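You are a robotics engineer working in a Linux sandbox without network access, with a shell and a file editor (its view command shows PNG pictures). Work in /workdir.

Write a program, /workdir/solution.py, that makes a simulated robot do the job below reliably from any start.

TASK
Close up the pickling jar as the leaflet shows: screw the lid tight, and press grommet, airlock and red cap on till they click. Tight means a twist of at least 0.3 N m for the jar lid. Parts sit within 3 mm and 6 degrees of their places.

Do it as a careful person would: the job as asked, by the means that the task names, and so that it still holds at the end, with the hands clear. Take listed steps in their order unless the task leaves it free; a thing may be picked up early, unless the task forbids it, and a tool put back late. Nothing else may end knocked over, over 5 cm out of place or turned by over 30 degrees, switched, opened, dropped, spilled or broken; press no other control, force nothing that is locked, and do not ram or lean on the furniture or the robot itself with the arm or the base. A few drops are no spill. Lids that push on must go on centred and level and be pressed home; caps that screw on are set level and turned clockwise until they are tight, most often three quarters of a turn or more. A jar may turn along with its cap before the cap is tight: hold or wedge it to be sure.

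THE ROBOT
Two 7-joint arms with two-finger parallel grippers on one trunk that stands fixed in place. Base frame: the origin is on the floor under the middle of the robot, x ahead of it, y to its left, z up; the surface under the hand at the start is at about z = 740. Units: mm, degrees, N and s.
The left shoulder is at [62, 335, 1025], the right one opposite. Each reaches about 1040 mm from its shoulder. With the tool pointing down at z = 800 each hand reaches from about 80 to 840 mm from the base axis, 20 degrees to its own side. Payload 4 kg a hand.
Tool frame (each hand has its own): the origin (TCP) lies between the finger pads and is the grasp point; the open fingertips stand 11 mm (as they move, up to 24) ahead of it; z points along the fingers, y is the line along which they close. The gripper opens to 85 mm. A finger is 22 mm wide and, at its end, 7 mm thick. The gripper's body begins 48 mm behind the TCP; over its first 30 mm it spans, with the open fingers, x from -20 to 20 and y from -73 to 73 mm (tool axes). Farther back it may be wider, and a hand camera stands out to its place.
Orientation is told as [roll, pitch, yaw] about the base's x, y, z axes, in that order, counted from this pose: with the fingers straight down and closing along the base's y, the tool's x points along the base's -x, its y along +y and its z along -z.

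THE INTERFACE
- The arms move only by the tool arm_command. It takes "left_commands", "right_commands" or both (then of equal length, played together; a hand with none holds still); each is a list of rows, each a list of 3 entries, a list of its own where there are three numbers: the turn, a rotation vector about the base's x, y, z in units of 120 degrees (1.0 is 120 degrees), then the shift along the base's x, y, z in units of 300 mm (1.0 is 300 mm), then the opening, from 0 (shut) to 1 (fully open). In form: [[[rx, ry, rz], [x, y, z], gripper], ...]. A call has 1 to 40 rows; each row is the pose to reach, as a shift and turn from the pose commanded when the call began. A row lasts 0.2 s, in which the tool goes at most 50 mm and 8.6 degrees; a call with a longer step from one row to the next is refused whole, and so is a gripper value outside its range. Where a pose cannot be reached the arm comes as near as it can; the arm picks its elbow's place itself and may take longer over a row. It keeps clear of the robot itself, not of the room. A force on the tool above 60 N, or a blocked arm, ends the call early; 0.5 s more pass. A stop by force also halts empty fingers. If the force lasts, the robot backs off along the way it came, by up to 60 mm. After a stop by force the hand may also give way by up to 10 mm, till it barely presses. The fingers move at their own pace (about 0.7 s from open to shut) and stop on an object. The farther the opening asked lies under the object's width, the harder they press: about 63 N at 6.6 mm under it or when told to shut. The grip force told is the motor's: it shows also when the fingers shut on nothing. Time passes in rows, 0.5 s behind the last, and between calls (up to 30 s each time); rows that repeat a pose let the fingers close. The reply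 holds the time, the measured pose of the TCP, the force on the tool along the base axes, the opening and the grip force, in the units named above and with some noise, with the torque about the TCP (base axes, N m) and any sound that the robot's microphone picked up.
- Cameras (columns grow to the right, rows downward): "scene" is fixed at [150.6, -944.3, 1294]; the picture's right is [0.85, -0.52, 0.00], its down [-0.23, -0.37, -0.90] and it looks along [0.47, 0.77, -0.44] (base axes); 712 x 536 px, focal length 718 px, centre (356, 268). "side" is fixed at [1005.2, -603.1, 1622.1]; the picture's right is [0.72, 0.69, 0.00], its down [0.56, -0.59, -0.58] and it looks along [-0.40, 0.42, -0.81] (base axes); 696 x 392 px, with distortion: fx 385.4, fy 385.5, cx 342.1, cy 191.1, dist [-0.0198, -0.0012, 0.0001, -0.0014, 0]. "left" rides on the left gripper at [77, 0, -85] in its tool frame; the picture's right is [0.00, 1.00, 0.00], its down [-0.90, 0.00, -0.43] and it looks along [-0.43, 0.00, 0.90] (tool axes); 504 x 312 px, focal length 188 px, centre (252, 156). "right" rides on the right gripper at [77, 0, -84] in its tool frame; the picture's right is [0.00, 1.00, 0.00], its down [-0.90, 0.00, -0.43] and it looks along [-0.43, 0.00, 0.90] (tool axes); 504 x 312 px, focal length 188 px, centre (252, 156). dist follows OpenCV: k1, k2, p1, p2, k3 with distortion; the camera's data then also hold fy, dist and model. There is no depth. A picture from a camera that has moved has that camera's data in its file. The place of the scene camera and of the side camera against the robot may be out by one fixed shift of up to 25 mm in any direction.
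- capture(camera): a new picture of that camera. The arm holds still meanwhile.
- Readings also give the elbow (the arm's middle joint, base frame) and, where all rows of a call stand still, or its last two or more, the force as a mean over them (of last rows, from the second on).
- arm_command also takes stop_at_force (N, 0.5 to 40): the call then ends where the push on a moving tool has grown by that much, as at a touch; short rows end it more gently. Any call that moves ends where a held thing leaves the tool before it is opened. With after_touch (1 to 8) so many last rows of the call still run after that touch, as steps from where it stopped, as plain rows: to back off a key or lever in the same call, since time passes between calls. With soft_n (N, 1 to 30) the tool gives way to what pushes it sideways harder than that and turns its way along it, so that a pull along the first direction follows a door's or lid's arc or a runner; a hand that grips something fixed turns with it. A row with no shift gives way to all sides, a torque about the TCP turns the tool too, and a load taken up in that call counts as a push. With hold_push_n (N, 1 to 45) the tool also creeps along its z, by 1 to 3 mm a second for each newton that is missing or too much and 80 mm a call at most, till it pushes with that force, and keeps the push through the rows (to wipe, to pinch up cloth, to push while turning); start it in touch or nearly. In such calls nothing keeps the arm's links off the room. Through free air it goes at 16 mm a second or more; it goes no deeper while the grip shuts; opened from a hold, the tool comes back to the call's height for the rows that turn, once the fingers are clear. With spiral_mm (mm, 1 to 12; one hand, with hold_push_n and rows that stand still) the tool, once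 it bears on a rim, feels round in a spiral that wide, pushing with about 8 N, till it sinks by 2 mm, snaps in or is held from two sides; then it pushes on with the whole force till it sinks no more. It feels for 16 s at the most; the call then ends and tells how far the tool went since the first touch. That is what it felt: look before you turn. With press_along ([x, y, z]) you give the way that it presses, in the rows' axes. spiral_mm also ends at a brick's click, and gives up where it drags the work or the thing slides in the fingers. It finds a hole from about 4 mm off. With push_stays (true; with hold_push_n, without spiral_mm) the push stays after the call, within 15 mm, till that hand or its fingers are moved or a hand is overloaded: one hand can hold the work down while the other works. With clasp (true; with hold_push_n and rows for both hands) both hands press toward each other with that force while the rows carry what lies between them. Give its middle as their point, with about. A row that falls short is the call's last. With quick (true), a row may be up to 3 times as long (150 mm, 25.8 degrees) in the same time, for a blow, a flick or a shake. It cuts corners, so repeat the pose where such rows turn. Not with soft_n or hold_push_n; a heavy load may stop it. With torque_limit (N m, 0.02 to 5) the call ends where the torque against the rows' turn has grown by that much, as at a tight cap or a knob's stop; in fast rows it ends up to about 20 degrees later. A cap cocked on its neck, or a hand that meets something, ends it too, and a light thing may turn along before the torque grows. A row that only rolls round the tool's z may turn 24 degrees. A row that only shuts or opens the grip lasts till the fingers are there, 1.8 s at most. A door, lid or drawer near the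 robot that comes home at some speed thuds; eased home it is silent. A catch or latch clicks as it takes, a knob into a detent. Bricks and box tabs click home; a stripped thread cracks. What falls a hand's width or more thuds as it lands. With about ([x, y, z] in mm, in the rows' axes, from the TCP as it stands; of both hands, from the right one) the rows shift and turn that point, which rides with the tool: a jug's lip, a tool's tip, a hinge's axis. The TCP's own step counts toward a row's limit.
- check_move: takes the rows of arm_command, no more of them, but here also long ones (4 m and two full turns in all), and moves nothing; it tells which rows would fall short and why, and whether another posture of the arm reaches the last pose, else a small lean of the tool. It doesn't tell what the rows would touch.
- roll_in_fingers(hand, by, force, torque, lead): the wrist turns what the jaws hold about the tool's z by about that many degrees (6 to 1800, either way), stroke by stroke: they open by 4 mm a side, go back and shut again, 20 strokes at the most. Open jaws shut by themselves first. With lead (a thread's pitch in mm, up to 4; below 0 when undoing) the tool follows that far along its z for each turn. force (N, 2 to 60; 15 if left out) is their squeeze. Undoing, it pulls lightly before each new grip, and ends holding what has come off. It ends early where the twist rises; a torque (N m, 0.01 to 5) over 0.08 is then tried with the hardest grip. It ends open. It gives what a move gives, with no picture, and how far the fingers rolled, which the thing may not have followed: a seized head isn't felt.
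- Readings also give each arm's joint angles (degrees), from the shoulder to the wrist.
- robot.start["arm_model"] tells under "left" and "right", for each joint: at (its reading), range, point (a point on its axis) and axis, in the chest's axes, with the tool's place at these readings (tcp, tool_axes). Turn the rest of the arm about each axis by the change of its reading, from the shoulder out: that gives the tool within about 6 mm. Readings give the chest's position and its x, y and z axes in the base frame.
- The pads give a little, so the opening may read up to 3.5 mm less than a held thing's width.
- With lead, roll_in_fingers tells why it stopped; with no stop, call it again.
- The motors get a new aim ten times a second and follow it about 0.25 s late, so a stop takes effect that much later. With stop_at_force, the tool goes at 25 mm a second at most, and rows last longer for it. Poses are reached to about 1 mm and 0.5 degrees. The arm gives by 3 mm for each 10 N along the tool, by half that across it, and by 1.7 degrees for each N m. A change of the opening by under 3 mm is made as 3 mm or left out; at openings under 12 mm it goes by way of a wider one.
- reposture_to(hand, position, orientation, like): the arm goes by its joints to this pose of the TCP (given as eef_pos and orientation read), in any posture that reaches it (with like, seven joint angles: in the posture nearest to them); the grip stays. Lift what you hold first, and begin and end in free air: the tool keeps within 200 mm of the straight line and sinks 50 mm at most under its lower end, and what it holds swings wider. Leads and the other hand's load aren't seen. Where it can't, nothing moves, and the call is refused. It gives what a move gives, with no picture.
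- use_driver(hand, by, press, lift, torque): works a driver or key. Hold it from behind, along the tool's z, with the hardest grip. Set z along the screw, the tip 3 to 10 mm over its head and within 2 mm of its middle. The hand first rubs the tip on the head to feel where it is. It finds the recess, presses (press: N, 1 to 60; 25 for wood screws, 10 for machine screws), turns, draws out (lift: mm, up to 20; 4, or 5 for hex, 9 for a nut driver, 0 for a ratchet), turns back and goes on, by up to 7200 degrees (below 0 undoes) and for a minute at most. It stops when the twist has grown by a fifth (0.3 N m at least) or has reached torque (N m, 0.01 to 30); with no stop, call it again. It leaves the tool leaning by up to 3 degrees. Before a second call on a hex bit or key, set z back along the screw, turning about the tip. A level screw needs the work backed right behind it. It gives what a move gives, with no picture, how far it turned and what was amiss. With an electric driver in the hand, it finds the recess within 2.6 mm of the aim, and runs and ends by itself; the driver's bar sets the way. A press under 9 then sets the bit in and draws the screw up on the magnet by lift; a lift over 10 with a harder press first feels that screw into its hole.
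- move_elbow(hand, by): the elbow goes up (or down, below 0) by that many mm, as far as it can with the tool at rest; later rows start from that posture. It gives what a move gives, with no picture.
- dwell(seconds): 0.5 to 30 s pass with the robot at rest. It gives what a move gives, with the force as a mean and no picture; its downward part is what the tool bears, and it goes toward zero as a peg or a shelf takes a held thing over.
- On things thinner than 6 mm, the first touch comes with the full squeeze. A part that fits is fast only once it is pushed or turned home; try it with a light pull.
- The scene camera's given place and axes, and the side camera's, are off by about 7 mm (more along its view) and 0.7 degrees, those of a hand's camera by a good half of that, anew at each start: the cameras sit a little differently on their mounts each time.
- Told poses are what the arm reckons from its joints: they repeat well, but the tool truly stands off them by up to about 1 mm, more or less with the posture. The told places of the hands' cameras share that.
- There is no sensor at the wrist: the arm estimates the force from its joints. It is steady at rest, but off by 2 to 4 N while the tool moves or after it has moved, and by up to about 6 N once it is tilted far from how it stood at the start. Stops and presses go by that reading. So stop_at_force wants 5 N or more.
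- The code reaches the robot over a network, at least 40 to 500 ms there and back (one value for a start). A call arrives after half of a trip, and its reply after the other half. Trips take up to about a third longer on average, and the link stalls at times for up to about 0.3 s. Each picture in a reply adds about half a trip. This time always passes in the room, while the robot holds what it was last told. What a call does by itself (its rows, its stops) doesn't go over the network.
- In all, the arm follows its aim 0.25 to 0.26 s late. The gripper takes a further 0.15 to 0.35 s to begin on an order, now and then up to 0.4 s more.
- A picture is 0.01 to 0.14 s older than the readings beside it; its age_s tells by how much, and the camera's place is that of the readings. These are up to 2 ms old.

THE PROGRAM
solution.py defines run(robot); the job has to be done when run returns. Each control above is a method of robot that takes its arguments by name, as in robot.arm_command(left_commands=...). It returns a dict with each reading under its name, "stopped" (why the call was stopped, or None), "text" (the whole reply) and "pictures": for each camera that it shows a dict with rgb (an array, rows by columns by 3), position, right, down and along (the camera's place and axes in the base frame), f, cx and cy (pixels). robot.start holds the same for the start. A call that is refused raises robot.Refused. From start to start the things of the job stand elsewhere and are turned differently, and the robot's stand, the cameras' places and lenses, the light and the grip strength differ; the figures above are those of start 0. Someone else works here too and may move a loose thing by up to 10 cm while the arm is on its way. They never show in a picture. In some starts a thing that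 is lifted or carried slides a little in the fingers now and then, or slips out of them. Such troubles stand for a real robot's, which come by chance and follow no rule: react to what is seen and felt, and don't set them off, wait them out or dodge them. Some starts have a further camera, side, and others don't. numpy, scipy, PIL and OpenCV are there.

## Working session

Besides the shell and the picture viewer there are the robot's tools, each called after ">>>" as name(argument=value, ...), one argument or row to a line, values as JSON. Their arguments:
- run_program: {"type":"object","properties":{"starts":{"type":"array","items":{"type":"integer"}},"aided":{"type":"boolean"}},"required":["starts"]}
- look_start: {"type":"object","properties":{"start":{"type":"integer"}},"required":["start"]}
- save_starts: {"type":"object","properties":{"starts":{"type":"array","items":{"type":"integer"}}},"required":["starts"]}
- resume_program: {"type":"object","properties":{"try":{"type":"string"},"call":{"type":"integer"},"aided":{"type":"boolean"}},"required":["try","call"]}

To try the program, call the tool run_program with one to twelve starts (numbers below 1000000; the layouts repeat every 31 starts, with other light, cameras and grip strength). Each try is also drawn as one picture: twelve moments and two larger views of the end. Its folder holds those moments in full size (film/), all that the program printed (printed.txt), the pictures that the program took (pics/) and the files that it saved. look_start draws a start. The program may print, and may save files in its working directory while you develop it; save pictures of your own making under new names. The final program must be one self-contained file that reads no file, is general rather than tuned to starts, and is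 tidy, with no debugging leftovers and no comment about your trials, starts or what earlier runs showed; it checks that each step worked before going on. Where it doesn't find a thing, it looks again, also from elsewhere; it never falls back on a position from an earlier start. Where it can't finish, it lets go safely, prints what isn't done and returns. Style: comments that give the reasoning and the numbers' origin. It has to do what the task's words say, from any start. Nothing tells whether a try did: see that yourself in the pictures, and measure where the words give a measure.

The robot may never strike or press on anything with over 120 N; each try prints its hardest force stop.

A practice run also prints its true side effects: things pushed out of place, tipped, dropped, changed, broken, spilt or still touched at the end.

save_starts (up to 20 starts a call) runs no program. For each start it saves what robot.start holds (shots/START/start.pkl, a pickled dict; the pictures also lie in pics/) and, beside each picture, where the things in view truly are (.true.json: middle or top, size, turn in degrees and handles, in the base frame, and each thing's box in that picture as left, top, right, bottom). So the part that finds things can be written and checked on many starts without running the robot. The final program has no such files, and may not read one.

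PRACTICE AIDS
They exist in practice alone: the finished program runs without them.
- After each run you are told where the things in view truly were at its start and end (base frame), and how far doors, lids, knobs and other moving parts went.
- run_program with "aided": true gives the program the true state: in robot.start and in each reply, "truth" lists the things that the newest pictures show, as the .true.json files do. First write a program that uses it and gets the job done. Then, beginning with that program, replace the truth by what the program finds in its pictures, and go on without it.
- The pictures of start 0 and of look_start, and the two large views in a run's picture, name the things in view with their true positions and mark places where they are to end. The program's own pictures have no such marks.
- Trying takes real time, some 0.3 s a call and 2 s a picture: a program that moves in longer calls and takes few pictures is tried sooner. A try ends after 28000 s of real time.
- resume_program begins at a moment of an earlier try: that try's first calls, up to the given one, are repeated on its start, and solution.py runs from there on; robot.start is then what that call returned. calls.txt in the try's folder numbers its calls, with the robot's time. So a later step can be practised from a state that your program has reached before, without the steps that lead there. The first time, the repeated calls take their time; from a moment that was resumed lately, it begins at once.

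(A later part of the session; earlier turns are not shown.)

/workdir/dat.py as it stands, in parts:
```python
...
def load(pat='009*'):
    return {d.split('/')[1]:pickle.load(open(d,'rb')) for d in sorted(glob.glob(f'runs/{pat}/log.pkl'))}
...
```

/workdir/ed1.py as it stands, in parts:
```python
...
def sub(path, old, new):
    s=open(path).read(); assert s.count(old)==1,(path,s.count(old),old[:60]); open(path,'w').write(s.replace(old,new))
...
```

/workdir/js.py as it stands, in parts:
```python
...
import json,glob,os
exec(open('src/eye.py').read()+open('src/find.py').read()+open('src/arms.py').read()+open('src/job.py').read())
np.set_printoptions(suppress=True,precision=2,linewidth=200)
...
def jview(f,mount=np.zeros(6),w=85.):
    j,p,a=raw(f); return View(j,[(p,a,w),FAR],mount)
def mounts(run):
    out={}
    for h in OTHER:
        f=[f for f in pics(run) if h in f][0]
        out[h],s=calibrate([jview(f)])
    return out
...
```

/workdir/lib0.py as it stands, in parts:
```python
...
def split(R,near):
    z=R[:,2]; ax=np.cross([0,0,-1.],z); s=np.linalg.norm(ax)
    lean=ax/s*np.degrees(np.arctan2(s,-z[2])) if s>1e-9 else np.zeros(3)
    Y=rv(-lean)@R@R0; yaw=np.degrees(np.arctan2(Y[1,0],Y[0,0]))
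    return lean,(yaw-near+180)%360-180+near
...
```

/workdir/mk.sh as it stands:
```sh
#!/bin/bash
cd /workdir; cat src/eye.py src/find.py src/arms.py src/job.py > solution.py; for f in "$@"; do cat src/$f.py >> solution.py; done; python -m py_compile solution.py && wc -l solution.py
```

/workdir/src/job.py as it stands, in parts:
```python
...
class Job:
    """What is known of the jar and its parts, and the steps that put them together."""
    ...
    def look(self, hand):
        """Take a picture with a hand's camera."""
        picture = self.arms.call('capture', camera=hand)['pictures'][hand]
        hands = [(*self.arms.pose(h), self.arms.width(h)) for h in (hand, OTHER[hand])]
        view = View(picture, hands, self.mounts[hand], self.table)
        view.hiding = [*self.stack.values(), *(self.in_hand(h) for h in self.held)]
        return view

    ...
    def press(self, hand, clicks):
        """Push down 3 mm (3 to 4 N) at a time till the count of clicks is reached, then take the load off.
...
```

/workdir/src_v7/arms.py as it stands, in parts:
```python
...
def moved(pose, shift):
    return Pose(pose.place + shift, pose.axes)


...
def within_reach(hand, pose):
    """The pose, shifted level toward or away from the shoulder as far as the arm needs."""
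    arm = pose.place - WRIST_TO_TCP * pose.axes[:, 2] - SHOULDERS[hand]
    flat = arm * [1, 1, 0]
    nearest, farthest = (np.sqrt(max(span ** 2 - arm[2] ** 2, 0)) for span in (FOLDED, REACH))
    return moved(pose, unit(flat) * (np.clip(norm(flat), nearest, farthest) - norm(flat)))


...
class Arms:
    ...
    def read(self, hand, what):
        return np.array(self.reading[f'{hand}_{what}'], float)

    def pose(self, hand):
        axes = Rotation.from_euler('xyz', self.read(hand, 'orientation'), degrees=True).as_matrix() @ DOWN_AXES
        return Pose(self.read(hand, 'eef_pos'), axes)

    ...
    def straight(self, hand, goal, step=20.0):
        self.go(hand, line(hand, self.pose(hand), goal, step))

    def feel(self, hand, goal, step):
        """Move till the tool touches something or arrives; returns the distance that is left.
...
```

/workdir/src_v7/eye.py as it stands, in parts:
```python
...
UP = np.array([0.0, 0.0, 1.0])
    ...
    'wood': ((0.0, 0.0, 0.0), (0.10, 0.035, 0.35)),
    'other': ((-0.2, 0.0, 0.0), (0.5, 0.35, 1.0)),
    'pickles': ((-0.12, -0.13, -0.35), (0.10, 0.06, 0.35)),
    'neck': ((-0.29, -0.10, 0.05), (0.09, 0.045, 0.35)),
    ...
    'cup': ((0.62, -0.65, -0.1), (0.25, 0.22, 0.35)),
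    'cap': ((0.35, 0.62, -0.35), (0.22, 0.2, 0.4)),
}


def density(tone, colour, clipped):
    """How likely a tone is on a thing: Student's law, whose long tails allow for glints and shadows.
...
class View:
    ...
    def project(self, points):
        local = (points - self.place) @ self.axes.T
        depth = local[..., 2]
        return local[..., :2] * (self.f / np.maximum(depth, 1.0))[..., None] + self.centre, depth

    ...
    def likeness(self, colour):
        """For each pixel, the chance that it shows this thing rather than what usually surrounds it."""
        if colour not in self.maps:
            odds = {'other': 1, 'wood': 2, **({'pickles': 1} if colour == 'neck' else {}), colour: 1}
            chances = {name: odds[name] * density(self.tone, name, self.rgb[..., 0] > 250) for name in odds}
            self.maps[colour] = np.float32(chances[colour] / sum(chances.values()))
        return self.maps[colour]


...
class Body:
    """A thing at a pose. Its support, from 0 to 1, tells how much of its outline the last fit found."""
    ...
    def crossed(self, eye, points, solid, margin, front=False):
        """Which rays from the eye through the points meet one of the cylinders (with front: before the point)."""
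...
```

```bash
cd /workdir && cp -r src src_v8 && python - <<'E'
exec(open('js.py').read())
import pickle
pickle.dump({r:mounts(r) for r in ('027_start71606','027_start554437')},open('mounts27.pkl','wb'))
E
cat > src/capx.py <<'E'


def _tr(job,tag):
    job.look('left'); job.look('right')
    print(tag,*[f"{n} {_D['truth'].get(_NM[n],{}).get('centre')} t{_D['truth'].get(_NM[n],{}).get('tilt')}" for n in ('lid','grommet','airlock','cup','cap')])
def _run(robot):
    job=Job(robot); a=job.arms; hand='right'
    run='027_start'+os.getcwd().split('start')[-1].split('_')[0]
    job.mounts=pickle.load(open('/workdir/mounts27.pkl','rb'))[run]
    a.asked[hand]=0
    exec(open('/workdir/exp.txt').read())
E
cat > exp.txt <<'E'
_tr(job,'before')
print(_D['truth'].get('airlock cap'))
here=a.pose(hand); pose=moved(here,-25*UP)
a.feel(hand,moved(pose,-3*UP),3)
job.press(hand,1)
print('clicks',a.clicks)
a.straight(hand,within_reach(hand,moved(pose,30*UP)))
_tr(job,'after 1')
for k in range(2):
    a.straight(hand,here)
    a.feel(hand,moved(pose,-3*UP),3)
    job.press(hand,a.clicks+1)
    print('clicks',a.clicks)
    a.straight(hand,within_reach(hand,moved(pose,30*UP)))
    _tr(job,'after more')
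E
./mk.sh dev capx
```

```text
1767 solution.py
```

>>> resume_program(
  try="027_start71606",
  call=285,
  aided=true,
)

```text
start 71606: the program ran to its end; ended at 651 s after 59 calls; force stops 0; side effects: none; picture: runs/028_start71606/film.png
truly, at the start (base frame, mm): glass weight middle [741.0, 70.0, 759.0], turned -6.0 degrees; jar gasket middle [574.0, 70.0, 750.0], turned -105.0 degrees; float cup middle [524.0, -269.0, 756.0], turned -130.0 degrees; jar lid middle [746.0, 228.0, 765.0], turned 56.0 degrees; grommet middle [582.0, -87.0, 748.0], turned 21.0 degrees; airlock middle [776.0, -416.0, 757.0], turned -22.0 degrees; airlock cap middle [579.0, -478.0, 750.0], turned 56.0 degrees; airlock board middle [660.0, -372.0, 757.0], turned -83.0 degrees; spout middle [576.0, -625.0, 801.0], turned -90.0 degrees; carbon cartridge middle [685.0, -595.0, 785.0], turned -90.0 degrees; pickling jar middle [700.0, -100.0, 797.0], turned -90.0 degrees; inlet elbow middle [589.0, -685.0, 766.0], turned -90.0 degrees; mineral cartridge middle [695.0, -665.0, 785.0], turned -90.0 degrees; fittings board middle [595.0, -710.0, 751.0], turned -90.0 degrees; valve leaflet middle [921.0, -320.0, 873.0], turned 90.0 degrees
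truly, at the end (base frame, mm): glass weight middle [700.0, -99.0, 843.0], turned -12.0 degrees; jar gasket middle [701.0, -101.0, 854.0], turned -127.0 degrees; float cup middle [701.0, -100.0, 914.0], turned -119.0 degrees; jar lid middle [700.0, -100.0, 860.0], turned 26.0 degrees; grommet middle [700.0, -100.0, 876.0], turned 20.0 degrees; airlock middle [700.0, -100.0, 901.0], turned -105.0 degrees; airlock cap middle [700.0, -100.0, 939.0], turned 162.0 degrees; pickling jar middle [700.0, -100.0, 797.0], turned -93.0 degrees; lid board middle [688.0, 148.0, 744.0], turned -90.0 degrees; pickling jar leaflet middle [921.0, 120.0, 873.0], turned -88.0 degrees; valve leaflet middle [921.0, -320.0, 873.0], turned 90.0 degrees; airlock board middle [657.0, -371.0, 757.0], turned -83.0 degrees
before lid [700.0, -100.0, 860.0] t0 grommet [700.0, -100.0, 877.0] t0 airlock [700.0, -100.0, 901.0] t0 cup [700.0, -100.0, 914.0] t0 cap [700.0, -101.0, 939.0] t0
{'name': 'airlock cap', 'centre': [700.0, -101.0, 939.0], 'size': [41.0, 41.0, 11.0], 'yaw': 161.0, 'tilt': 0, 'foot_top_z': [933.0, 944.0]}
clicks 0
after 1 lid [700.0, -100.0, 860.0] t0 grommet [700.0, -100.0, 877.0] t0 airlock [700.0, -100.0, 901.0] t0 cup [700.0, -100.0, 914.0] t0 cap [700.0, -100.0, 939.0] t0
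clicks 1
after more lid [700.0, -100.0, 860.0] t0 grommet [700.0, -100.0, 876.0] t0 airlock [700.0, -100.0, 901.0] t0 cup [700.0, -100.0, 914.0] t0 cap [700.0, -100.0, 939.0] t0
clicks 1
after more lid [700.0, -100.0, 860.0] t0 grommet [700.0, -100.0, 876.0] t0 airlock [700.0, -100.0, 901.0] t0 cup [701.0, -100.0, 914.0] t0 cap [700.0, -100.0, 939.0] t0
```

>>> resume_program(
  try="027_start554437",
  call=314,
  aided=true,
)

```text
start 554437: the program ran to its end; ended at 757 s after 52 calls; force stops 0; side effects: none; picture: runs/029_start554437/film.png
truly, at the start (base frame, mm): glass weight middle [710.0, 225.0, 759.0], turned -75.0 degrees; jar gasket middle [686.0, 137.0, 753.0], turned -156.0 degrees; float cup middle [793.0, -379.0, 756.0], turned 58.0 degrees; jar lid middle [536.0, 89.0, 765.0], turned -14.0 degrees; grommet middle [551.0, -227.0, 748.0], turned -97.0 degrees; airlock middle [699.0, -317.0, 765.0], turned -120.0 degrees; airlock cap middle [577.0, -138.0, 746.0], turned 67.0 degrees; airlock board middle [670.0, -330.0, 757.0], turned -90.0 degrees; spout middle [576.0, -625.0, 801.0], turned -90.0 degrees; carbon cartridge middle [685.0, -595.0, 785.0], turned -90.0 degrees; pickling jar middle [700.0, -100.0, 797.0], turned -90.0 degrees; lid board middle [645.0, 132.0, 744.0], turned -100.0 degrees; inlet elbow middle [589.0, -685.0, 766.0], turned -90.0 degrees; mineral cartridge middle [695.0, -665.0, 785.0], turned -90.0 degrees
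truly, at the end (base frame, mm): glass weight middle [699.0, -100.0, 843.0], turned -97.0 degrees; jar gasket middle [700.0, -101.0, 854.0], turned 175.0 degrees; float cup middle [698.0, -101.0, 914.0], turned 84.0 degrees; jar lid middle [700.0, -100.0, 860.0], turned -45.0 degrees; grommet middle [700.0, -100.0, 876.0], turned -80.0 degrees; airlock middle [700.0, -100.0, 901.0], turned 118.0 degrees; airlock cap middle [700.0, -100.0, 938.0], turned 50.0 degrees; pickling jar middle [700.0, -100.0, 797.0], turned -93.0 degrees; lid board middle [645.0, 132.0, 744.0], turned -100.0 degrees; pickling jar leaflet middle [904.0, 116.0, 873.0], turned -89.0 degrees; airlock board middle [670.0, -330.0, 757.0], turned -90.0 degrees; valve leaflet middle [921.0, -320.0, 873.0], turned 90.0 degrees
before lid [700.0, -100.0, 860.0] t0 grommet [700.0, -100.0, 877.0] t0 airlock [700.0, -100.0, 901.0] t0 cup [698.0, -101.0, 914.0] t0 cap [700.0, -100.0, 939.0] t0
{'name': 'airlock cap', 'centre': [700.0, -100.0, 939.0], 'size': [41.0, 41.0, 11.0], 'yaw': 50.0, 'tilt': 0, 'foot_top_z': [933.0, 944.0]}
clicks 1
after 1 lid [700.0, -100.0, 860.0] t0 grommet [700.0, -100.0, 877.0] t0 airlock [700.0, -100.0, 901.0] t0 cup [698.0, -101.0, 914.0] t0 cap [700.0, -100.0, 938.0] t0
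clicks 1
after more lid [700.0, -100.0, 860.0] t0 grommet [700.0, -100.0, 876.0] t0 airlock [700.0, -100.0, 901.0] t0 cup [698.0, -101.0, 914.0] t0 cap [700.0, -100.0, 938.0] t0
clicks 1
after more lid [700.0, -100.0, 860.0] t0 grommet [700.0, -100.0, 876.0] t0 airlock [700.0, -100.0, 901.0] t0 cup [698.0, -101.0, 914.0] t0 cap [700.0, -100.0, 938.0] t0
```

```bash
cd /workdir; grep -v HEARD runs/028_start71606/dbg.txt | sed -e 's/ Tz.*q \[[^]]*\]//' | cut -c1-170; echo; grep -v HEARD runs/029_start554437/dbg.txt | sed -e 's/ Tz.*q \[[^]]*\]//' | cut -c1-170 | head -30
```

```text
578s #3   . r 10 [698.1,-101.7,969.4] [-0.3,6.1,-160.0] F [-1.1,0.1,4.9] 
580s #4   . r 3 [698.1,-101.6,969.4] [-0.3,6.2,-160.0] F [-1.0,0.4,4.9] 
581s #5   . r 3 [697.9,-101.4,968.7] [-0.1,6.1,-160.0] F [-0.7,-0.9,6.2] 
582s #6   . r 3 [697.8,-101.4,968.4] [-0.1,6.2,-160.0] F [-1.8,-1.4,9.8] 
584s #7   . r 3 [698.0,-101.5,968.3] [-0.2,6.3,-160.0] F [-3.0,-0.9,13.4] 
585s #8   . r 3 [697.8,-101.5,968.3] [-0.1,6.4,-160.0] F [-2.9,-1.7,16.8] 
586s #9   . r 3 [697.8,-101.8,968.3] [-0.6,6.6,-160.0] F [-2.1,-0.6,19.8] 
588s #10   . r 3 [697.7,-101.6,968.2] [-0.3,6.6,-160.0] F [-2.0,-1.5,23.0] 
589s #11   . r 3 [698.0,-101.4,967.9] [-0.4,6.2,-159.9] F [-3.1,-0.5,27.5] 
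590s #12   . r 3 [697.8,-101.5,967.9] [-0.4,6.4,-159.9] F [-2.3,0.2,31.0] 
592s #13   . r 3 [697.7,-101.4,967.9] [-0.4,6.6,-159.9] F [-1.9,-0.5,33.2] 
593s #14   . r 3 [697.6,-101.5,967.9] [-0.4,6.8,-159.9] F [-2.2,-1.2,37.0] 
594s #15   . r 3 [697.8,-101.5,967.8] [-0.3,6.5,-159.9] F [-3.6,0.4,39.2] 
596s #16   . r 3 [697.7,-101.4,967.8] [-0.3,6.6,-159.9] F [-3.8,-0.6,42.8] 
597s #17   . r 3 [698.7,-101.6,969.7] [-0.2,6.6,-160.4] F [-1.7,-0.4,4.1] {'stopped': 'stopped in row 3 (right hand): the arm was blocked; the commanded pose is now the m
597s #17 pressed 0 of 1
599s #18   . r 3 [696.8,-101.4,995.8] [-0.2,6.0,-160.1] F [0.6,-0.1,0.0] {'heard': 'snap'}
601s #21   . r 2 [697.8,-101.0,993.0] [-0.2,6.0,-160.1] F [-0.5,-0.6,-0.5] 
604s #22   . r 10 [697.5,-101.2,969.8] [-0.2,6.0,-160.1] F [-0.6,0.0,0.6] {'stopped': 'stopped in row 10 (right hand): the force on the tool changed by as much as was ask
605s #23   . r 2 [697.6,-101.4,969.5] [-0.7,6.0,-159.7] F [-1.6,-0.3,5.1] 
606s #24   . r 3 [697.6,-101.4,969.5] [-0.7,6.0,-159.7] F [-1.5,-0.3,5.0] 
607s #25   . r 3 [697.6,-101.4,969.5] [-0.7,6.0,-159.7] F [-2.3,-0.5,7.5] 
609s #26   . r 3 [697.6,-101.4,969.4] [-0.7,6.1,-159.7] F [-3.2,-0.7,11.0] 
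610s #27   . r 3 [697.7,-101.3,969.3] [-0.7,6.2,-159.7] F [-4.3,-1.2,14.5] 
611s #28   . r 3 [697.5,-101.4,969.2] [-0.7,6.5,-159.7] F [-4.0,-1.4,17.3] 
613s #29   . r 3 [697.4,-101.4,969.2] [-0.7,6.6,-159.7] F [-4.3,-1.7,20.5] 
614s #30   . r 3 [697.4,-101.3,969.2] [-0.7,6.5,-159.8] F [-2.1,-1.4,24.8] 
615s #31   . r 3 [697.6,-101.3,969.0] [-0.7,6.0,-159.8] F [-3.1,-0.8,28.9] 
617s #32   . r 3 [697.5,-101.3,969.0] [-0.6,6.3,-159.8] F [-1.9,-0.8,32.0] 
618s #33   . r 3 [697.5,-101.3,969.0] [-0.6,6.4,-159.9] F [-2.5,-0.9,35.6] 
619s #34   . r 3 [697.5,-101.3,968.9] [-0.5,6.4,-159.5] F [-4.2,-1.7,39.1] 
621s #35   . r 3 [697.6,-101.3,968.9] [-0.8,6.3,-159.6] F [-3.7,-1.4,41.2] 
622s #36   . r 3 [697.6,-101.3,968.8] [-0.8,6.4,-159.7] F [-4.2,-1.7,44.7] 
624s #37   . r 3 [698.2,-101.6,970.0] [-0.6,6.4,-159.7] F [-1.1,-1.0,2.4] {'stopped': 'stopped in row 3 (right hand): the arm was blocked; the commanded pose is now the m
624s #37 pressed 1 of 2
625s #38   . r 3 [697.2,-100.9,996.3] [-0.4,5.9,-159.7] F [0.4,-0.2,-0.5] 
627s #41   . r 2 [697.9,-101.5,993.0] [-0.4,5.9,-160.3] F [1.1,-0.7,-0.3] 
630s #42   . r 10 [697.4,-100.6,969.9] [0.1,6.1,-160.2] F [-1.1,-1.5,0.2] {'stopped': 'stopped in row 10 (right hand): the force on the tool changed by as much as was ask
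631s #43   . r 2 [697.5,-100.9,969.7] [-0.6,6.3,-159.8] F [-2.6,0.4,5.9] 
632s #44   . r 3 [697.5,-100.9,969.7] [-0.5,6.2,-159.8] F [-2.4,0.7,5.4] 
634s #45   . r 3 [697.6,-100.9,969.6] [-0.5,6.3,-159.8] F [-3.3,0.2,9.3] 
635s #46   . r 3 [697.3,-101.0,969.5] [-0.5,6.5,-159.8] F [-1.8,0.7,10.9] 
636s #47   . r 3 [697.3,-101.0,969.5] [-0.5,6.6,-159.8] F [-2.4,0.6,14.3] 
638s #48   . r 3 [697.5,-101.0,969.4] [-0.7,6.3,-159.8] F [-4.2,-0.2,18.9] 
639s #49   . r 3 [697.4,-101.0,969.0] [-0.6,6.5,-159.8] F [-3.6,-0.9,22.0] 
640s #50   . r 3 [697.5,-100.9,968.9] [-0.3,6.3,-159.8] F [-5.1,-1.0,25.4] 
642s #51   . r 3 [697.3,-101.0,969.0] [-0.4,6.6,-159.8] F [-4.4,-0.4,28.3] 
643s #52   . r 3 [697.3,-101.0,968.9] [-0.5,6.7,-159.8] F [-4.1,-1.2,31.9] 
644s #53   . r 3 [697.4,-101.1,968.9] [-0.6,6.5,-159.9] F [-4.2,-0.6,34.9] 
646s #54   . r 3 [697.3,-101.0,968.9] [-0.5,6.6,-159.9] F [-4.2,-1.6,38.3] 
647s #55   . r 3 [697.4,-101.0,968.8] [-0.5,6.4,-159.8] F [-4.6,-0.2,42.0] 
649s #56   . r 3 [697.9,-101.1,969.8] [-0.5,6.5,-159.9] F [-2.9,-1.5,3.6] {'stopped': 'stopped in row 3 (right hand): the arm was blocked; the commanded pose is now the m
649s #56 pressed 1 of 2
650s #57   . r 3 [697.8,-101.4,996.0] [-0.3,6.1,-159.9] F [-0.2,-0.1,-1.5] 
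650s #59 cpu 1

686s #3   . r 10 [696.9,-101.5,968.2] [0.0,3.0,-159.8] F [-0.7,0.0,0.6] {'stopped': 'stopped in row 10 (right hand): the force on the tool changed by as much as was asked
687s #4   . r 2 [696.9,-101.4,967.8] [0.0,3.1,-159.8] F [-1.1,-0.1,5.7] 
689s #5   . r 3 [697.0,-101.3,967.8] [0.0,3.2,-159.8] F [-0.8,0.1,5.5] 
690s #6   . r 3 [696.9,-101.2,967.7] [0.0,3.2,-159.9] F [-1.7,-0.3,8.7] 
692s #7   . r 3 [696.9,-101.4,967.3] [0.0,3.3,-159.9] F [-2.6,-0.5,10.0] 
693s #8   . r 3 [696.9,-101.3,966.8] [0.0,3.6,-159.8] F [-2.2,0.0,13.3] 
695s #9   . r 3 [696.9,-101.1,966.7] [0.2,3.5,-159.8] F [-2.1,-0.5,17.1] 
696s #10   . r 3 [697.0,-101.5,966.3] [0.0,3.2,-159.4] F [-1.2,-1.2,18.9] {'heard': 'snap'}
698s #11   . r 3 [697.1,-101.6,966.8] [0.0,3.0,-159.8] F [-0.4,-0.3,3.8] 
698s #11 pressed 1 of 1
699s #12   . r 3 [696.3,-101.0,992.1] [0.0,2.9,-159.8] F [0.4,-0.1,-2.2] 
702s #15   . r 2 [696.8,-102.2,991.1] [0.0,2.9,-159.8] F [0.7,-1.5,-2.7] 
704s #16   . r 10 [696.4,-101.3,967.0] [0.0,3.0,-159.8] F [-1.4,0.3,1.9] 
706s #17   . r 3 [696.4,-101.3,967.0] [0.0,3.0,-159.8] F [-1.4,0.2,2.0] 
708s #18   . r 3 [696.3,-101.3,966.8] [0.1,3.1,-159.8] F [-1.9,-0.1,5.4] 
709s #19   . r 3 [696.2,-101.3,966.7] [0.1,3.2,-159.8] F [-2.3,-0.3,8.8] 
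710s #20   . r 3 [696.2,-101.3,966.6] [0.1,3.3,-159.8] F [-3.1,-0.6,12.3] 
712s #21   . r 3 [696.3,-101.3,966.5] [-0.1,2.9,-159.8] F [-3.1,-1.2,16.6] 
714s #22   . r 3 [696.2,-101.4,966.5] [-0.1,3.1,-159.8] F [-1.7,-0.9,19.2] 
715s #23   . r 3 [696.2,-101.4,966.3] [-0.1,3.2,-159.8] F [-2.1,-1.1,22.7] 
716s #24   . r 3 [696.2,-101.4,966.3] [0.0,3.3,-159.8] F [-3.0,-1.4,26.2] 
718s #25   . r 3 [696.2,-101.5,966.3] [-0.1,3.5,-159.7] F [-3.2,0.6,29.3] 
720s #26   . r 3 [696.2,-101.3,966.2] [0.2,3.4,-159.7] F [-2.2,0.7,31.8] 
721s #27   . r 3 [696.4,-101.3,966.1] [0.0,3.2,-159.7] F [-2.9,-0.4,35.1] 
722s #28   . r 3 [696.2,-101.4,966.1] [0.0,3.5,-159.7] F [-2.0,0.1,38.2] 
724s #29   . r 3 [696.4,-101.4,966.1] [0.0,3.1,-159.7] F [-3.5,0.1,42.1] 
726s #30   . r 3 [697.1,-101.2,966.9] [-0.1,3.1,-159.7] F [-1.4,-0.4,1.9] {'stopped': 'stopped in row 3 (right hand): the arm was blocked; the commanded pose is now the m
726s #30 pressed 1 of 2
727s #31   . r 3 [696.5,-102.1,994.8] [0.1,2.9,-159.7] F [0.0,0.7,-3.4] 
730s #34   . r 2 [696.5,-101.0,990.7] [0.1,2.8,-159.8] F [-0.6,0.5,-2.1] 
```

```bash
cd /workdir
for f in runs/02[12]_*/dbg.txt runs/019_*/dbg.txt; do echo -n "$(basename $(dirname $f)): "; grep -E "=====|HEARD" $f | sed -E 's/^[0-9]+s #[0-9]+ //; s/ F .*//; s/===== /|/; s/HEARD //' | tr '\n' ' ' | sed 's/|weight |gasket |lid //' ; echo; done | cut -c1-200; cat grk.py; cat capk.py
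```

```text
021_start154074: |grommet snap |airlock snap |cup |cap snap 
021_start271958: |grommet snap |airlock snap |cup |cap snap 
021_start43616: |grommet snap |airlock snap |cup |cap snap 
021_start498904: |grommet snap |airlock snap |cup |cap snap 
021_start589073: |grommet snap |airlock snap |cup |cap snap 
021_start601934: |grommet snap |airlock snap |cup |cap snap 
021_start6662: |grommet snap |airlock snap |cup |cap snap 
021_start679495: |grommet snap |airlock snap |cup |cap snap 
021_start780479: |weight |gasket 
021_start812085: |weight thud |gasket |lid |grommet snap |airlock snap |cup |cap snap 
021_start841141: |grommet snap |airlock snap |cup |cap snap 
021_start88060: |grommet snap |airlock snap |cup |cap snap 
022_start101826: |grommet snap |airlock snap |cup |cap snap 
022_start159443: |grommet snap |airlock snap |cup |cap snap 
022_start335149: |grommet snap |airlock snap |cup |cap snap 
022_start377660: |grommet snap |airlock snap |cup |cap snap 
022_start407259: |grommet snap |airlock snap |cup |cap snap 
022_start43616: |grommet snap |airlock snap |cup |cap snap 
022_start550546: |grommet snap |airlock snap |cup |cap snap 
022_start55256: |grommet snap |airlock snap |cup |cap snap 
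022_start667412: |grommet snap |airlock snap |cup |cap snap 
022_start780479: |grommet snap |airlock snap |cup |cap snap 
022_start79778: |grommet snap |airlock snap |cup |cap snap 
022_start840457: |grommet snap |airlock snap |cup |cap snap 
019_start265695: |grommet snap |airlock snap |cup |cap snap 
019_start35651: |grommet snap |airlock snap |cup |cap snap 
019_start370416: 
019_start544608: |grommet snap |airlock snap |cup |cap snap 
019_start638965: |grommet snap |airlock snap |cup |cap snap 
019_start668545: |grommet thud snap |airlock snap |cup 
019_start707547: |grommet snap |airlock snap |cup |cap snap 
019_start757783: |grommet snap |airlock snap |cup |cap snap 
019_start759713: |grommet snap |airlock snap |cup |cap snap 
019_start813965: |grommet snap |airlock snap |cup |cap snap 
019_start859818: |weight |gasket thud |lid |grommet snap |airlock snap |cup |cap snap 
019_start860999: |grommet snap |airlock snap |cup |cap snap 
from capk import *
import sys
run='027_start622510'; M=mounts(run)
def W(n):
    f=glob.glob(f'runs/{run}/pics/{n:03d}_*.png')[0]; return jview(f,M['left' if 'left' in f else 'right'])
def B(b): return 'None' if b is None else f"{b.name} {b.centre.round(1)} ax {b.axis.round(2)} s{b.support:.2f}"
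j=Job.__new__(Job); j.rim=np.array([700,-150,855.]); j.table=740; j.stack={'neck':Body('neck',j.rim-11.5*UP)}; j.loose={}; j.mistaken=[]
P=[int(os.path.basename(f)[:3]) for f in pics(run)]
S=[W(n) for n in P[2:6]]
for n in PARTS:
    b=j.find_part(n,S,WORK_AREA); print(B(b))
    if b: j.loose[n]=b
for n in('weight','gasket','lid'): j.loose.pop(n)
ims=[]
g=j.loose['grommet']
if __name__=='__main__':
  for grp in([184],[206],[206,208],[228],[248],[283],[283,285],[283,285,287]):
    V=[W(n) for n in grp]; c=np.array([547,-317,750])
    print(grp,'spots',[(p.round().tolist(),round(s,2)) for p,s in spots('grommet',V,740,around(c,60),PATCHES['grommet'])[:3]])
    b=j.find_part('grommet',V,around(c,40)); print('   find',B(b)); r=resting('grommet',c,V,740); print('   rest',B(r), 'clear',j.clearance(r.skin(),'grommet').min().round(1))
    v=V[-1]; uv,z=v.project(r.centre); s=int(50*v.f/z)
    ims.append(np.vstack([draw(v,r,250,50),cv2.resize(cv2.getRectSubPix(v.likeness('grommet')*255,(s,s),tuple(map(float,uv))),(250,250)).astype('u1')[...,None].repeat(3,2),(255*(crop(v,r.centre,250,50)/255.)**.5).astype('u1')]))
  for grp in([194,196,200,202],[217,219,222,225],[237,239,243,245],[261,263,267,269],[272,274,278,280]):
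    print(grp,B(j.find_part('grommet',[W(n) for n in grp],WORK_AREA)))
  cv2.imwrite('v/a.png',np.hstack(ims))
from js import *
import sys
def draw(v,b,size=300,mm=70):
    uv0,z=v.project(b.centre); s=max(int(mm*v.f/z),8); im=crop(v,b.centre,size,mm).copy()
    e=b.edges(v,2.5)
    if e:
        uv,_=v.project(e[0])
        for p,m in zip(uv,e[3]): cv2.circle(im,tuple(np.round((p-uv0)*size/s+size/2).astype(int)),2,(0,255,0) if m>.3 else (255,0,255),-1)
    return im
def mkjob(run,y):
    j=Job.__new__(Job); j.rim=np.array([700,y,855.]); j.table=740
    j.stack={n:Body(n,j.rim+PARTS[n].seat*UP) for n in('weight','gasket','grommet','airlock','cup')}; j.stack['lid']=Body('lid',[700,y,860]); j.stack['neck']=Body('neck',j.rim-11.5*UP)
    return j
if __name__=='__main__':
  ims=[]
  for run,y,pairs in(('027_start217403',-200,[(305,306),(329,330),(352,353),(376,377),(399,400),(422,423)]),('026_start115647',-150,[(367,368),(390,391)])):
    M=mounts(run)
    for a,b in pairs:
        j=mkjob(run,y); V={'right':jview(f'runs/{run}/pics/{a}_right.png',M['right'],53.),'left':jview(f'runs/{run}/pics/{b}_left.png',M['left'])}
        for v in V.values(): v.hiding=list(j.stack.values())
        j.look=lambda h:V[h]
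        body,ok=j.inspect('cap','right',0,4)
        print(a,ok,body.centre-j.rim-82.5*UP,body.axis,round(angle(body.axis,UP),1),round(body.support,2))
        ims.append(np.vstack([draw(v,body,250) for v in V.values()]+[cv2.resize(cv2.getRectSubPix(V['left'].likeness('cap')*255,(70,70),tuple(map(float,V['left'].project(body.centre)[0]))),(250,250)).astype('u1')[...,None].repeat(3,2)]))
  cv2.imwrite('v/a.png',np.hstack(ims))
```

```bash
cd /workdir && time python grk.py
```

```text
weight [ 585.3 -197.5  749.7] ax [0.01 0.   1.  ] s0.72
gasket [665.  106.4 751.4] ax [0.   0.02 1.  ] s0.69
lid [ 571.5 -109.8  755.5] ax [0. 0. 1.] s0.64
grommet [ 545.3 -318.7  747.6] ax [-0.91  0.14  0.4 ] s0.42
airlock [ 752.5 -244.5  756.2] ax [-0.91  0.4   0.01] s0.60
cup [ 534.1 -340.8  748.9] ax [-0.98  0.2   0.07] s0.43
cap [ 610.6 -414.4  752.1] ax [ 0.05 -0.01  1.  ] s0.69
[184] spots [([545.0, -319.0, 753.0], 0.98), ([503.0, -351.0, 753.0], 0.6), ([499.0, -315.0, 753.0], 0.53)]
   find grommet [ 542.7 -317.9  744.2] ax [ 0.29 -0.1   0.95] s0.44
   rest grommet [ 540.5 -315.1  746.5] ax [-0.33  0.07 -0.94] s0.51 clear 5.6
[206] spots [([543.0, -319.0, 753.0], 0.89), ([487.0, -357.0, 753.0], 0.44), ([497.0, -311.0, 753.0], 0.39)]
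   find grommet [ 545.9 -317.1  748.2] ax [-0.95  0.1   0.29] s0.38
   rest grommet [ 546.  -316.6  747.7] ax [-0.95  0.1   0.29] s0.38 clear 3.8
[206, 208] spots [([545.0, -315.0, 753.0], 0.9), ([487.0, -357.0, 753.0], 0.23), ([497.0, -311.0, 753.0], 0.2)]
   find None
   rest grommet [ 546.7 -318.5  750. ] ax [-0.96  0.04  0.26] s0.33 clear 2.1
[228] spots [([545.0, -317.0, 753.0], 0.89), ([487.0, -359.0, 753.0], 0.45), ([497.0, -335.0, 753.0], 0.37)]
   find grommet [ 546.2 -316.5  747.2] ax [-0.95  0.07  0.29] s0.36
   rest grommet [ 546.  -321.4  753.6] ax [-0.97  0.09  0.22] s0.38 clear 0.2
[248] spots [([545.0, -321.0, 753.0], 0.87), ([487.0, -367.0, 753.0], 0.46), ([499.0, -309.0, 753.0], 0.37)]
   find grommet [ 544.3 -314.6  745.9] ax [-0.24 -0.08 -0.97] s0.41
   rest grommet [ 546.5 -318.6  749.5] ax [-0.97  0.06  0.25] s0.49 clear 1.9
[283] spots [([543.0, -319.0, 753.0], 0.91), ([487.0, -359.0, 753.0], 0.4), ([497.0, -315.0, 753.0], 0.38)]
   find grommet [ 545.9 -314.4  744.7] ax [-0.95  0.06  0.3 ] s0.45
   rest grommet [ 545.9 -314.7  745.1] ax [-0.95  0.06  0.3 ] s0.45 clear 5.3
[283, 285] spots [([545.0, -317.0, 753.0], 0.9), ([487.0, -359.0, 753.0], 0.21), ([497.0, -315.0, 753.0], 0.19)]
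   find grommet [ 546.3 -318.7  749.7] ax [-0.97  0.06  0.25] s0.33
   rest grommet [ 546.4 -318.7  749.8] ax [-0.97  0.05  0.26] s0.33 clear 1.8
[283, 285, 287] spots [([543.0, -319.0, 753.0], 0.91), ([497.0, -313.0, 753.0], 0.39), ([487.0, -357.0, 753.0], 0.39)]
   find grommet [ 546.2 -318.7  749.8] ax [-0.96  0.07  0.27] s0.34
   rest grommet [ 546.2 -318.7  749.8] ax [-0.96  0.07  0.27] s0.35 clear 2.0
[194, 196, 200, 202] grommet [ 544.3 -319.2  745.8] ax [ 0.15 -0.06  0.99] s0.40
[217, 219, 222, 225] grommet [ 694.9 -574.3  877.4] ax [-0.02 -0.24  0.97] s0.47
[237, 239, 243, 245] grommet [ 682.4 -574.7  881.4] ax [ 0.07 -0.01 -1.  ] s0.49
[261, 263, 267, 269] grommet [ 544.8 -318.2  751.6] ax [-0.04 -0.2  -0.98] s0.42
[272, 274, 278, 280] grommet [ 694.5 -574.8  877.4] ax [ 0.02 -0.05  1.  ] s0.47
real	1m1.194s
user	1m0.905s
sys	0m0.288s
```

View /workdir/v/a.png

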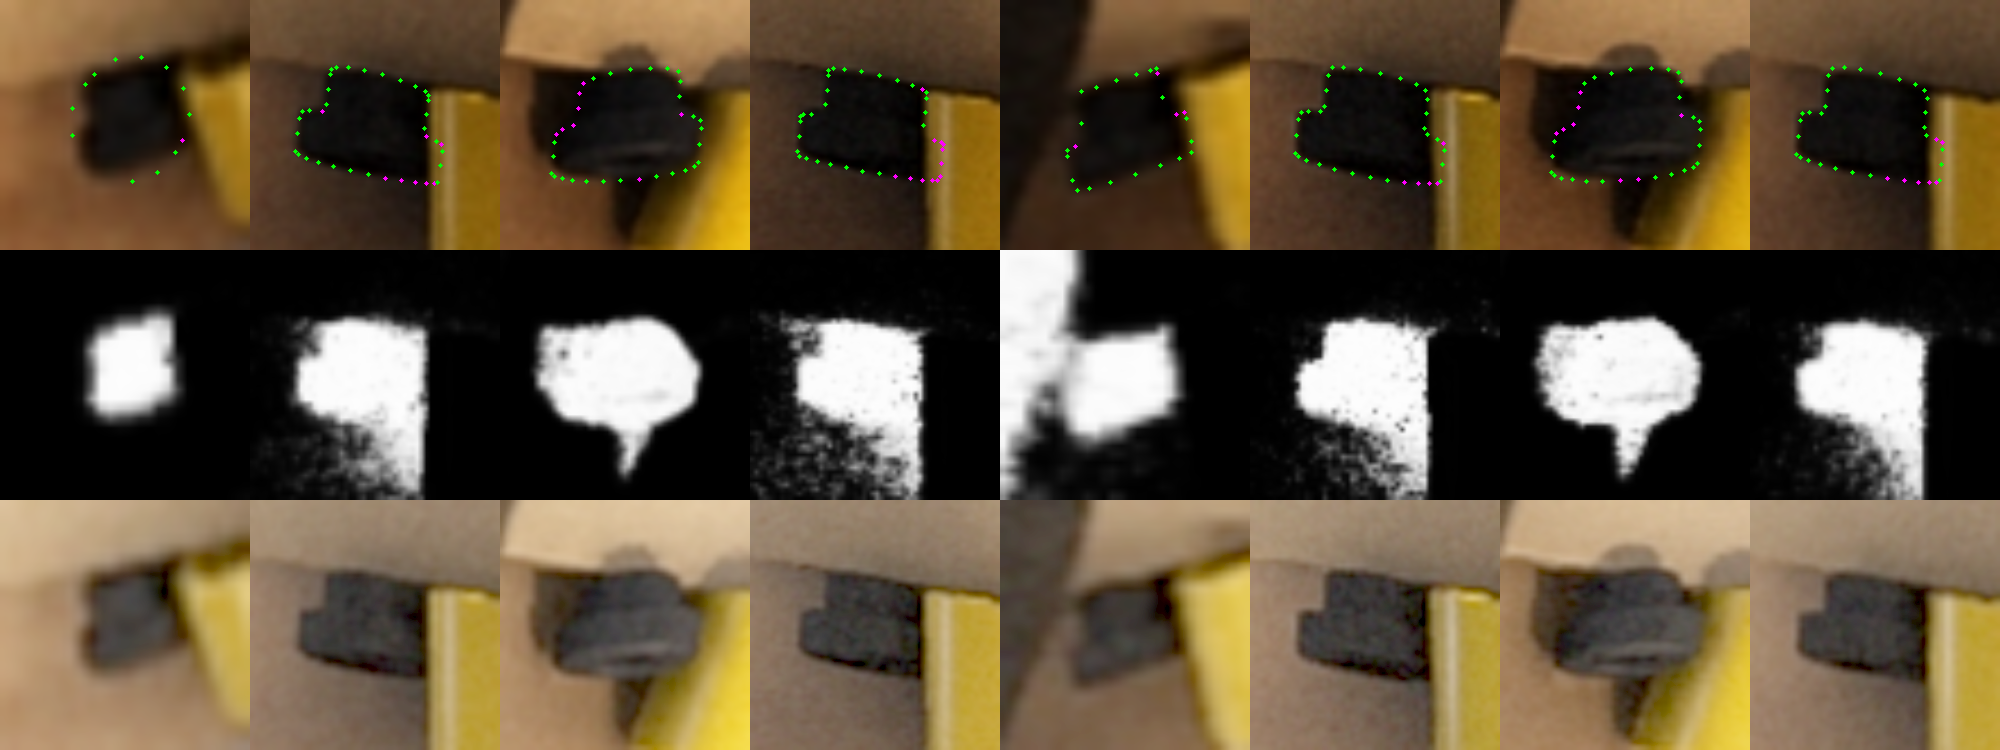

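```bash
cd /workdir && cat lg.py; cat > sh1.py <<'E'
from capk import *
run='027_start622510'; M=mounts(run)
def W(n):
    f=glob.glob(f'runs/{run}/pics/{n:03d}_*.png')[0]; return jview(f,M['left' if 'left' in f else 'right'])
g=Body('grommet',[546.3,-318.7,749.8],[-.96,.06,.26])
for n in (184,206,208,228,248,283,285,287):
    v=W(n); uv,z=v.project(g.centre); s=int(22*v.f/z)
    u,w=np.round(uv).astype(int); T=v.tone[w-s:w+s,u-s:u+s]; 
    yy,xx=np.mgrid[w-s:w+s,u-s:u+s]; rays=np.c_[(xx.ravel()-v.centre[0])/v.f,(yy.ravel()-v.centre[1])/v.f,np.ones(xx.size)]@v.axes+v.place
    ins=np.any([g.crossed(v.place,rays,so,-2) for so in g.solids],0); out=~np.any([g.crossed(v.place,rays,so,2.5) for so in g.solids],0)
    T=T.reshape(-1,3); dark=out&(T[:,2]<-.6)&(T[:,1]>-.1)
    print(n,'in',np.median(T[ins],0),T[ins].std(0),'shade',dark.sum(),np.median(T[dark],0),T[dark].std(0), 'woodrgb',np.median(v.rgb.reshape(-1,3),0))
E
python sh1.py
```

```text
from t1 import *
exec(open('src/arms.py').read()+open('src/job.py').read())
np.set_printoptions(suppress=True,precision=2,linewidth=200)
def log(run): return pickle.load(open(glob.glob(f'runs/{run}*/log.pkl')[0],'rb'))
def V(e):
    v=mkview(e,e['mount']); v.hiding=[Body(*h) for h in e['hiding']]; return v
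def B(b): return 'None' if b is None else f"{b.name} {b.centre.round(1)} ax {b.axis.round(2)} s{b.support:.2f}"
def crop(v,c,size=250,mm=110):
    uv,z=v.project(np.array(c,float)); s=max(int(mm*v.f/z),8)
    return cv2.resize(cv2.getRectSubPix(v.rgb[...,::-1].copy(),(s,s),tuple(map(float,uv))),(size,size),interpolation=cv2.INTER_CUBIC).clip(0,255).astype('u1')
def sel(l,s): return [e for e in l if any(c.startswith(s) for c in e['ctx'])]
184 in [-0.24  0.05 -1.34] [0.15 0.05 0.22] shade 4 [ 0.14 -0.05 -0.73] [0.08 0.06 0.46] woodrgb [118.  86.  55.]
206 in [-0.31  0.05 -1.43] [0.1  0.08 0.23] shade 198 [-0.11  0.07 -0.75] [0.06 0.04 0.15] woodrgb [103.  75.  49.]
208 in [-0.35  0.07 -1.09] [0.06 0.05 0.26] shade 147 [ 0.    0.01 -1.23] [0.1  0.05 0.28] woodrgb [90. 64. 41.]
228 in [-0.31  0.05 -1.39] [0.11 0.1  0.23] shade 205 [-0.1   0.06 -0.76] [0.05 0.04 0.14] woodrgb [98. 72. 47.]
248 in [-0.29  0.07 -1.37] [0.09 0.05 0.19] shade 217 [-0.1   0.05 -1.06] [0.11 0.04 0.27] woodrgb [101.  75.  48.]
283 in [-0.31  0.07 -1.4 ] [0.1  0.08 0.23] shade 159 [-0.11  0.07 -0.78] [0.05 0.05 0.14] woodrgb [99. 72. 47.]
285 in [-0.35  0.05 -1.08] [0.05 0.05 0.27] shade 133 [-0.03  0.01 -1.2 ] [0.09 0.06 0.27] woodrgb [82. 57. 36.]
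287 in [-0.32  0.07 -1.45] [0.08 0.07 0.21] shade 186 [-0.11  0.05 -0.81] [0.06 0.05 0.16] woodrgb [107.  79.  52.]
```

```bash
cd /workdir && cat ed1.py && python - <<'E'
from ed1 import sub
sub('src/eye.py',"""    'other': ((-0.2, 0.0, 0.0), (0.5, 0.35, 1.0)),
""","""    'shade': ((-0.07, 0.04, -0.95), (0.07, 0.045, 0.35)),
    'other': ((-0.2, 0.0, 0.0), (0.5, 0.35, 1.0)),
""")
sub('src/eye.py',"""    'cap': ((0.35, 0.62, -0.35), (0.22, 0.2, 0.4)),
}
""","""    'cap': ((0.35, 0.62, -0.35), (0.22, 0.2, 0.4)),
}
# What shows right beside a thing and is easily taken for it: the jar's contents, and wood in deep shadow.
LOOKALIKES = {'neck': 'pickles', 'grommet': 'shade'}
""")
sub('src/eye.py',"""            odds = {'other': 1, 'wood': 2, **({'pickles': 1} if colour == 'neck' else {}), colour: 1}
""","""            odds = {LOOKALIKES.get(colour, 'other'): 1, 'other': 1, 'wood': 2, colour: 1}
""")
E
python grk.py; cat t1.py | head -30
```

```text
import re
def sub(path, old, new):
    s=open(path).read(); assert s.count(old)==1,(path,s.count(old),old[:60]); open(path,'w').write(s.replace(old,new))
def func(path, name, new, indent='    '):
    s=open(path).read()
    m=re.search(r'^%s(@staticmethod\n%s)?def %s\(.*?(?=^\n*(?:%s(?:def |@|# ---)|def |class |[A-Z_]+ = )|\Z)'%(indent,indent,name,indent),s,re.S|re.M); assert m,name
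    open(path,'w').write(s[:m.start()]+new.strip('\n')+'\n'+s[m.end():] if new else s[:m.start()]+s[m.end():].lstrip('\n'))
weight [ 585.3 -197.5  749.7] ax [0.01 0.   1.  ] s0.72
gasket [665.  106.4 751.4] ax [0.   0.02 1.  ] s0.69
lid [ 571.5 -109.8  755.5] ax [0. 0. 1.] s0.64
grommet [ 545.3 -318.6  747.8] ax [-0.94  0.13  0.32] s0.33
airlock [ 752.5 -244.5  756.2] ax [-0.91  0.4   0.01] s0.60
cup [ 534.1 -340.8  748.9] ax [-0.98  0.2   0.07] s0.43
cap [ 610.6 -414.4  752.1] ax [ 0.05 -0.01  1.  ] s0.69
[184] spots [([547.0, -321.0, 753.0], 0.89), ([497.0, -315.0, 753.0], 0.52), ([501.0, -351.0, 753.0], 0.44)]
   find grommet [ 543.6 -318.5  746.7] ax [ 0.24 -0.06  0.97] s0.38
   rest grommet [ 544.3 -319.1  747.2] ax [ 0.22 -0.05  0.97] s0.38 clear 1.9
[206] spots [([547.0, -319.0, 753.0], 0.94), ([487.0, -357.0, 753.0], 0.45), ([497.0, -311.0, 753.0], 0.36)]
   find grommet [ 546.6 -316.8  748. ] ax [-0.97  0.26  0.01] s0.39
   rest grommet [ 546.6 -318.   749.5] ax [-0.97  0.26  0.02] s0.39 clear 3.4
[206, 208] spots [([545.0, -317.0, 753.0], 0.95), ([487.0, -357.0, 753.0], 0.24), ([497.0, -311.0, 753.0], 0.18)]
   find grommet [ 546.6 -318.4  750. ] ax [-0.96  0.03  0.26] s0.32
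   rest grommet [ 546.6 -318.5  750. ] ax [-0.96  0.03  0.27] s0.32 clear 2.1
[228] spots [([545.0, -317.0, 753.0], 0.94), ([487.0, -357.0, 753.0], 0.44), ([497.0, -333.0, 753.0], 0.33)]
   find grommet [ 546.7 -317.3  748.3] ax [-0.96  0.27  0.02] s0.41
   rest grommet [ 546.7 -317.3  748.3] ax [-0.96  0.27  0.02] s0.41 clear 4.0
[248] spots [([547.0, -321.0, 753.0], 0.83), ([487.0, -277.0, 753.0], 0.44), ([487.0, -365.0, 753.0], 0.43)]
   find grommet [ 546.7 -319.1  750.5] ax [-0.97  0.06  0.25] s0.39
   rest grommet [ 544.9 -314.9  745.1] ax [-0.27  0.04 -0.96] s0.30 clear 6.8
[283] spots [([547.0, -319.0, 753.0], 0.95), ([487.0, -357.0, 753.0], 0.37), ([497.0, -313.0, 753.0], 0.36)]
   find grommet [ 545.8 -315.9  746.6] ax [-0.95  0.07  0.29] s0.42
   rest grommet [ 546.3 -318.7  749.8] ax [-0.97  0.26  0.02] s0.41 clear 2.7
[283, 285] spots [([545.0, -317.0, 753.0], 0.94), ([487.0, -357.0, 753.0], 0.19), ([497.0, -313.0, 753.0], 0.18)]
   find grommet [ 546.4 -318.7  749.8] ax [-0.96  0.04  0.26] s0.31
   rest grommet [ 546.4 -318.7  749.8] ax [-0.96  0.04  0.26] s0.31 clear 1.8
[283, 285, 287] spots [([545.0, -319.0, 753.0], 0.95), ([487.0, -357.0, 753.0], 0.39), ([497.0, -313.0, 753.0], 0.36)]
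   find grommet [ 546.2 -318.7  749.9] ax [-0.96  0.06  0.28] s0.33
   rest grommet [ 546.2 -318.7  749.9] ax [-0.96  0.06  0.28] s0.33 clear 2.0
[194, 196, 200, 202] grommet [ 545.  -318.3  751.3] ax [-0.05 -0.15 -0.99] s0.31
[217, 219, 222, 225] None
[237, 239, 243, 245] grommet [ 545.8 -318.3  748.6] ax [-0.96  0.06  0.26] s0.31
[261, 263, 267, 269] grommet [ 544.6 -318.1  751.7] ax [ 0.02 -0.1  -0.99] s0.34
[272, 274, 278, 280] None
from cal import *
NM={'weight':'glass weight','gasket':'jar gasket','lid':'jar lid','grommet':'grommet','airlock':'airlock','cup':'float cup','cap':'airlock cap','neck':'pickling jar'}
def draw(v,b,size=180,hiding=(),zoom=None):
    uv,z=v.project(b.centre); s=zoom or (max(max(2*r for _,_,r in b.solids),max(h for _,h,_ in b.solids)*2)*1.15+18)*v.f/z
    s=max(8,min(int(s),400)); k=size/s
    im=cv2.resize(cv2.getRectSubPix(v.rgb[...,::-1].copy(),(s,s),tuple(map(float,uv))),(size,size),interpolation=cv2.INTER_CUBIC).clip(0,255).astype('u1')
    e=b.edges(v,2.5)
    if e:
        for p,o,m in zip(v.project(e[0])[0],e[2],e[3]):
            q=(p-uv)*k+size/2-.5; cv2.circle(im,tuple((q*16).astype(int)),12,(0,255,0) if abs(o)<.8 and m>.3 else (255,0,255),-1,cv2.LINE_AA,4)
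    return im
def axes_for(tilt):
    if tilt<40: return [UP]
    if tilt>140: return [-UP]
    return [(np.cos(a),np.sin(a),0) for a in np.radians(np.arange(0,360,30))]
if __name__=='__main__':
  import time
  D=load(); ims=[]
  for k,l in list(D.items())[:8]:
    for n,N in NM.items():
        es=[e for e in l if e['tag'].endswith(N)] if n!='neck' else [l[1],l[-1]]
        t=truth(es[-1])[N]; c=np.array(t['centre'])
        if n=='neck': c[2]=842.5
        vs=[mkview(e) for e in es]; t0=time.time()
        b=max((Body(n,c,a).fit(vs) for a in axes_for(t['tilt'])),key=lambda b:b.support)
        print(k[-3:],n,np.round(b.centre-c,1),round(angle(b.axis,UP),1),t['tilt'],round(b.support,2),round(time.time()-t0,2)) if k[-1] in '45' else 0
        ims+=[draw(v,b,120) for v in vs]
  grid(ims,16)
```

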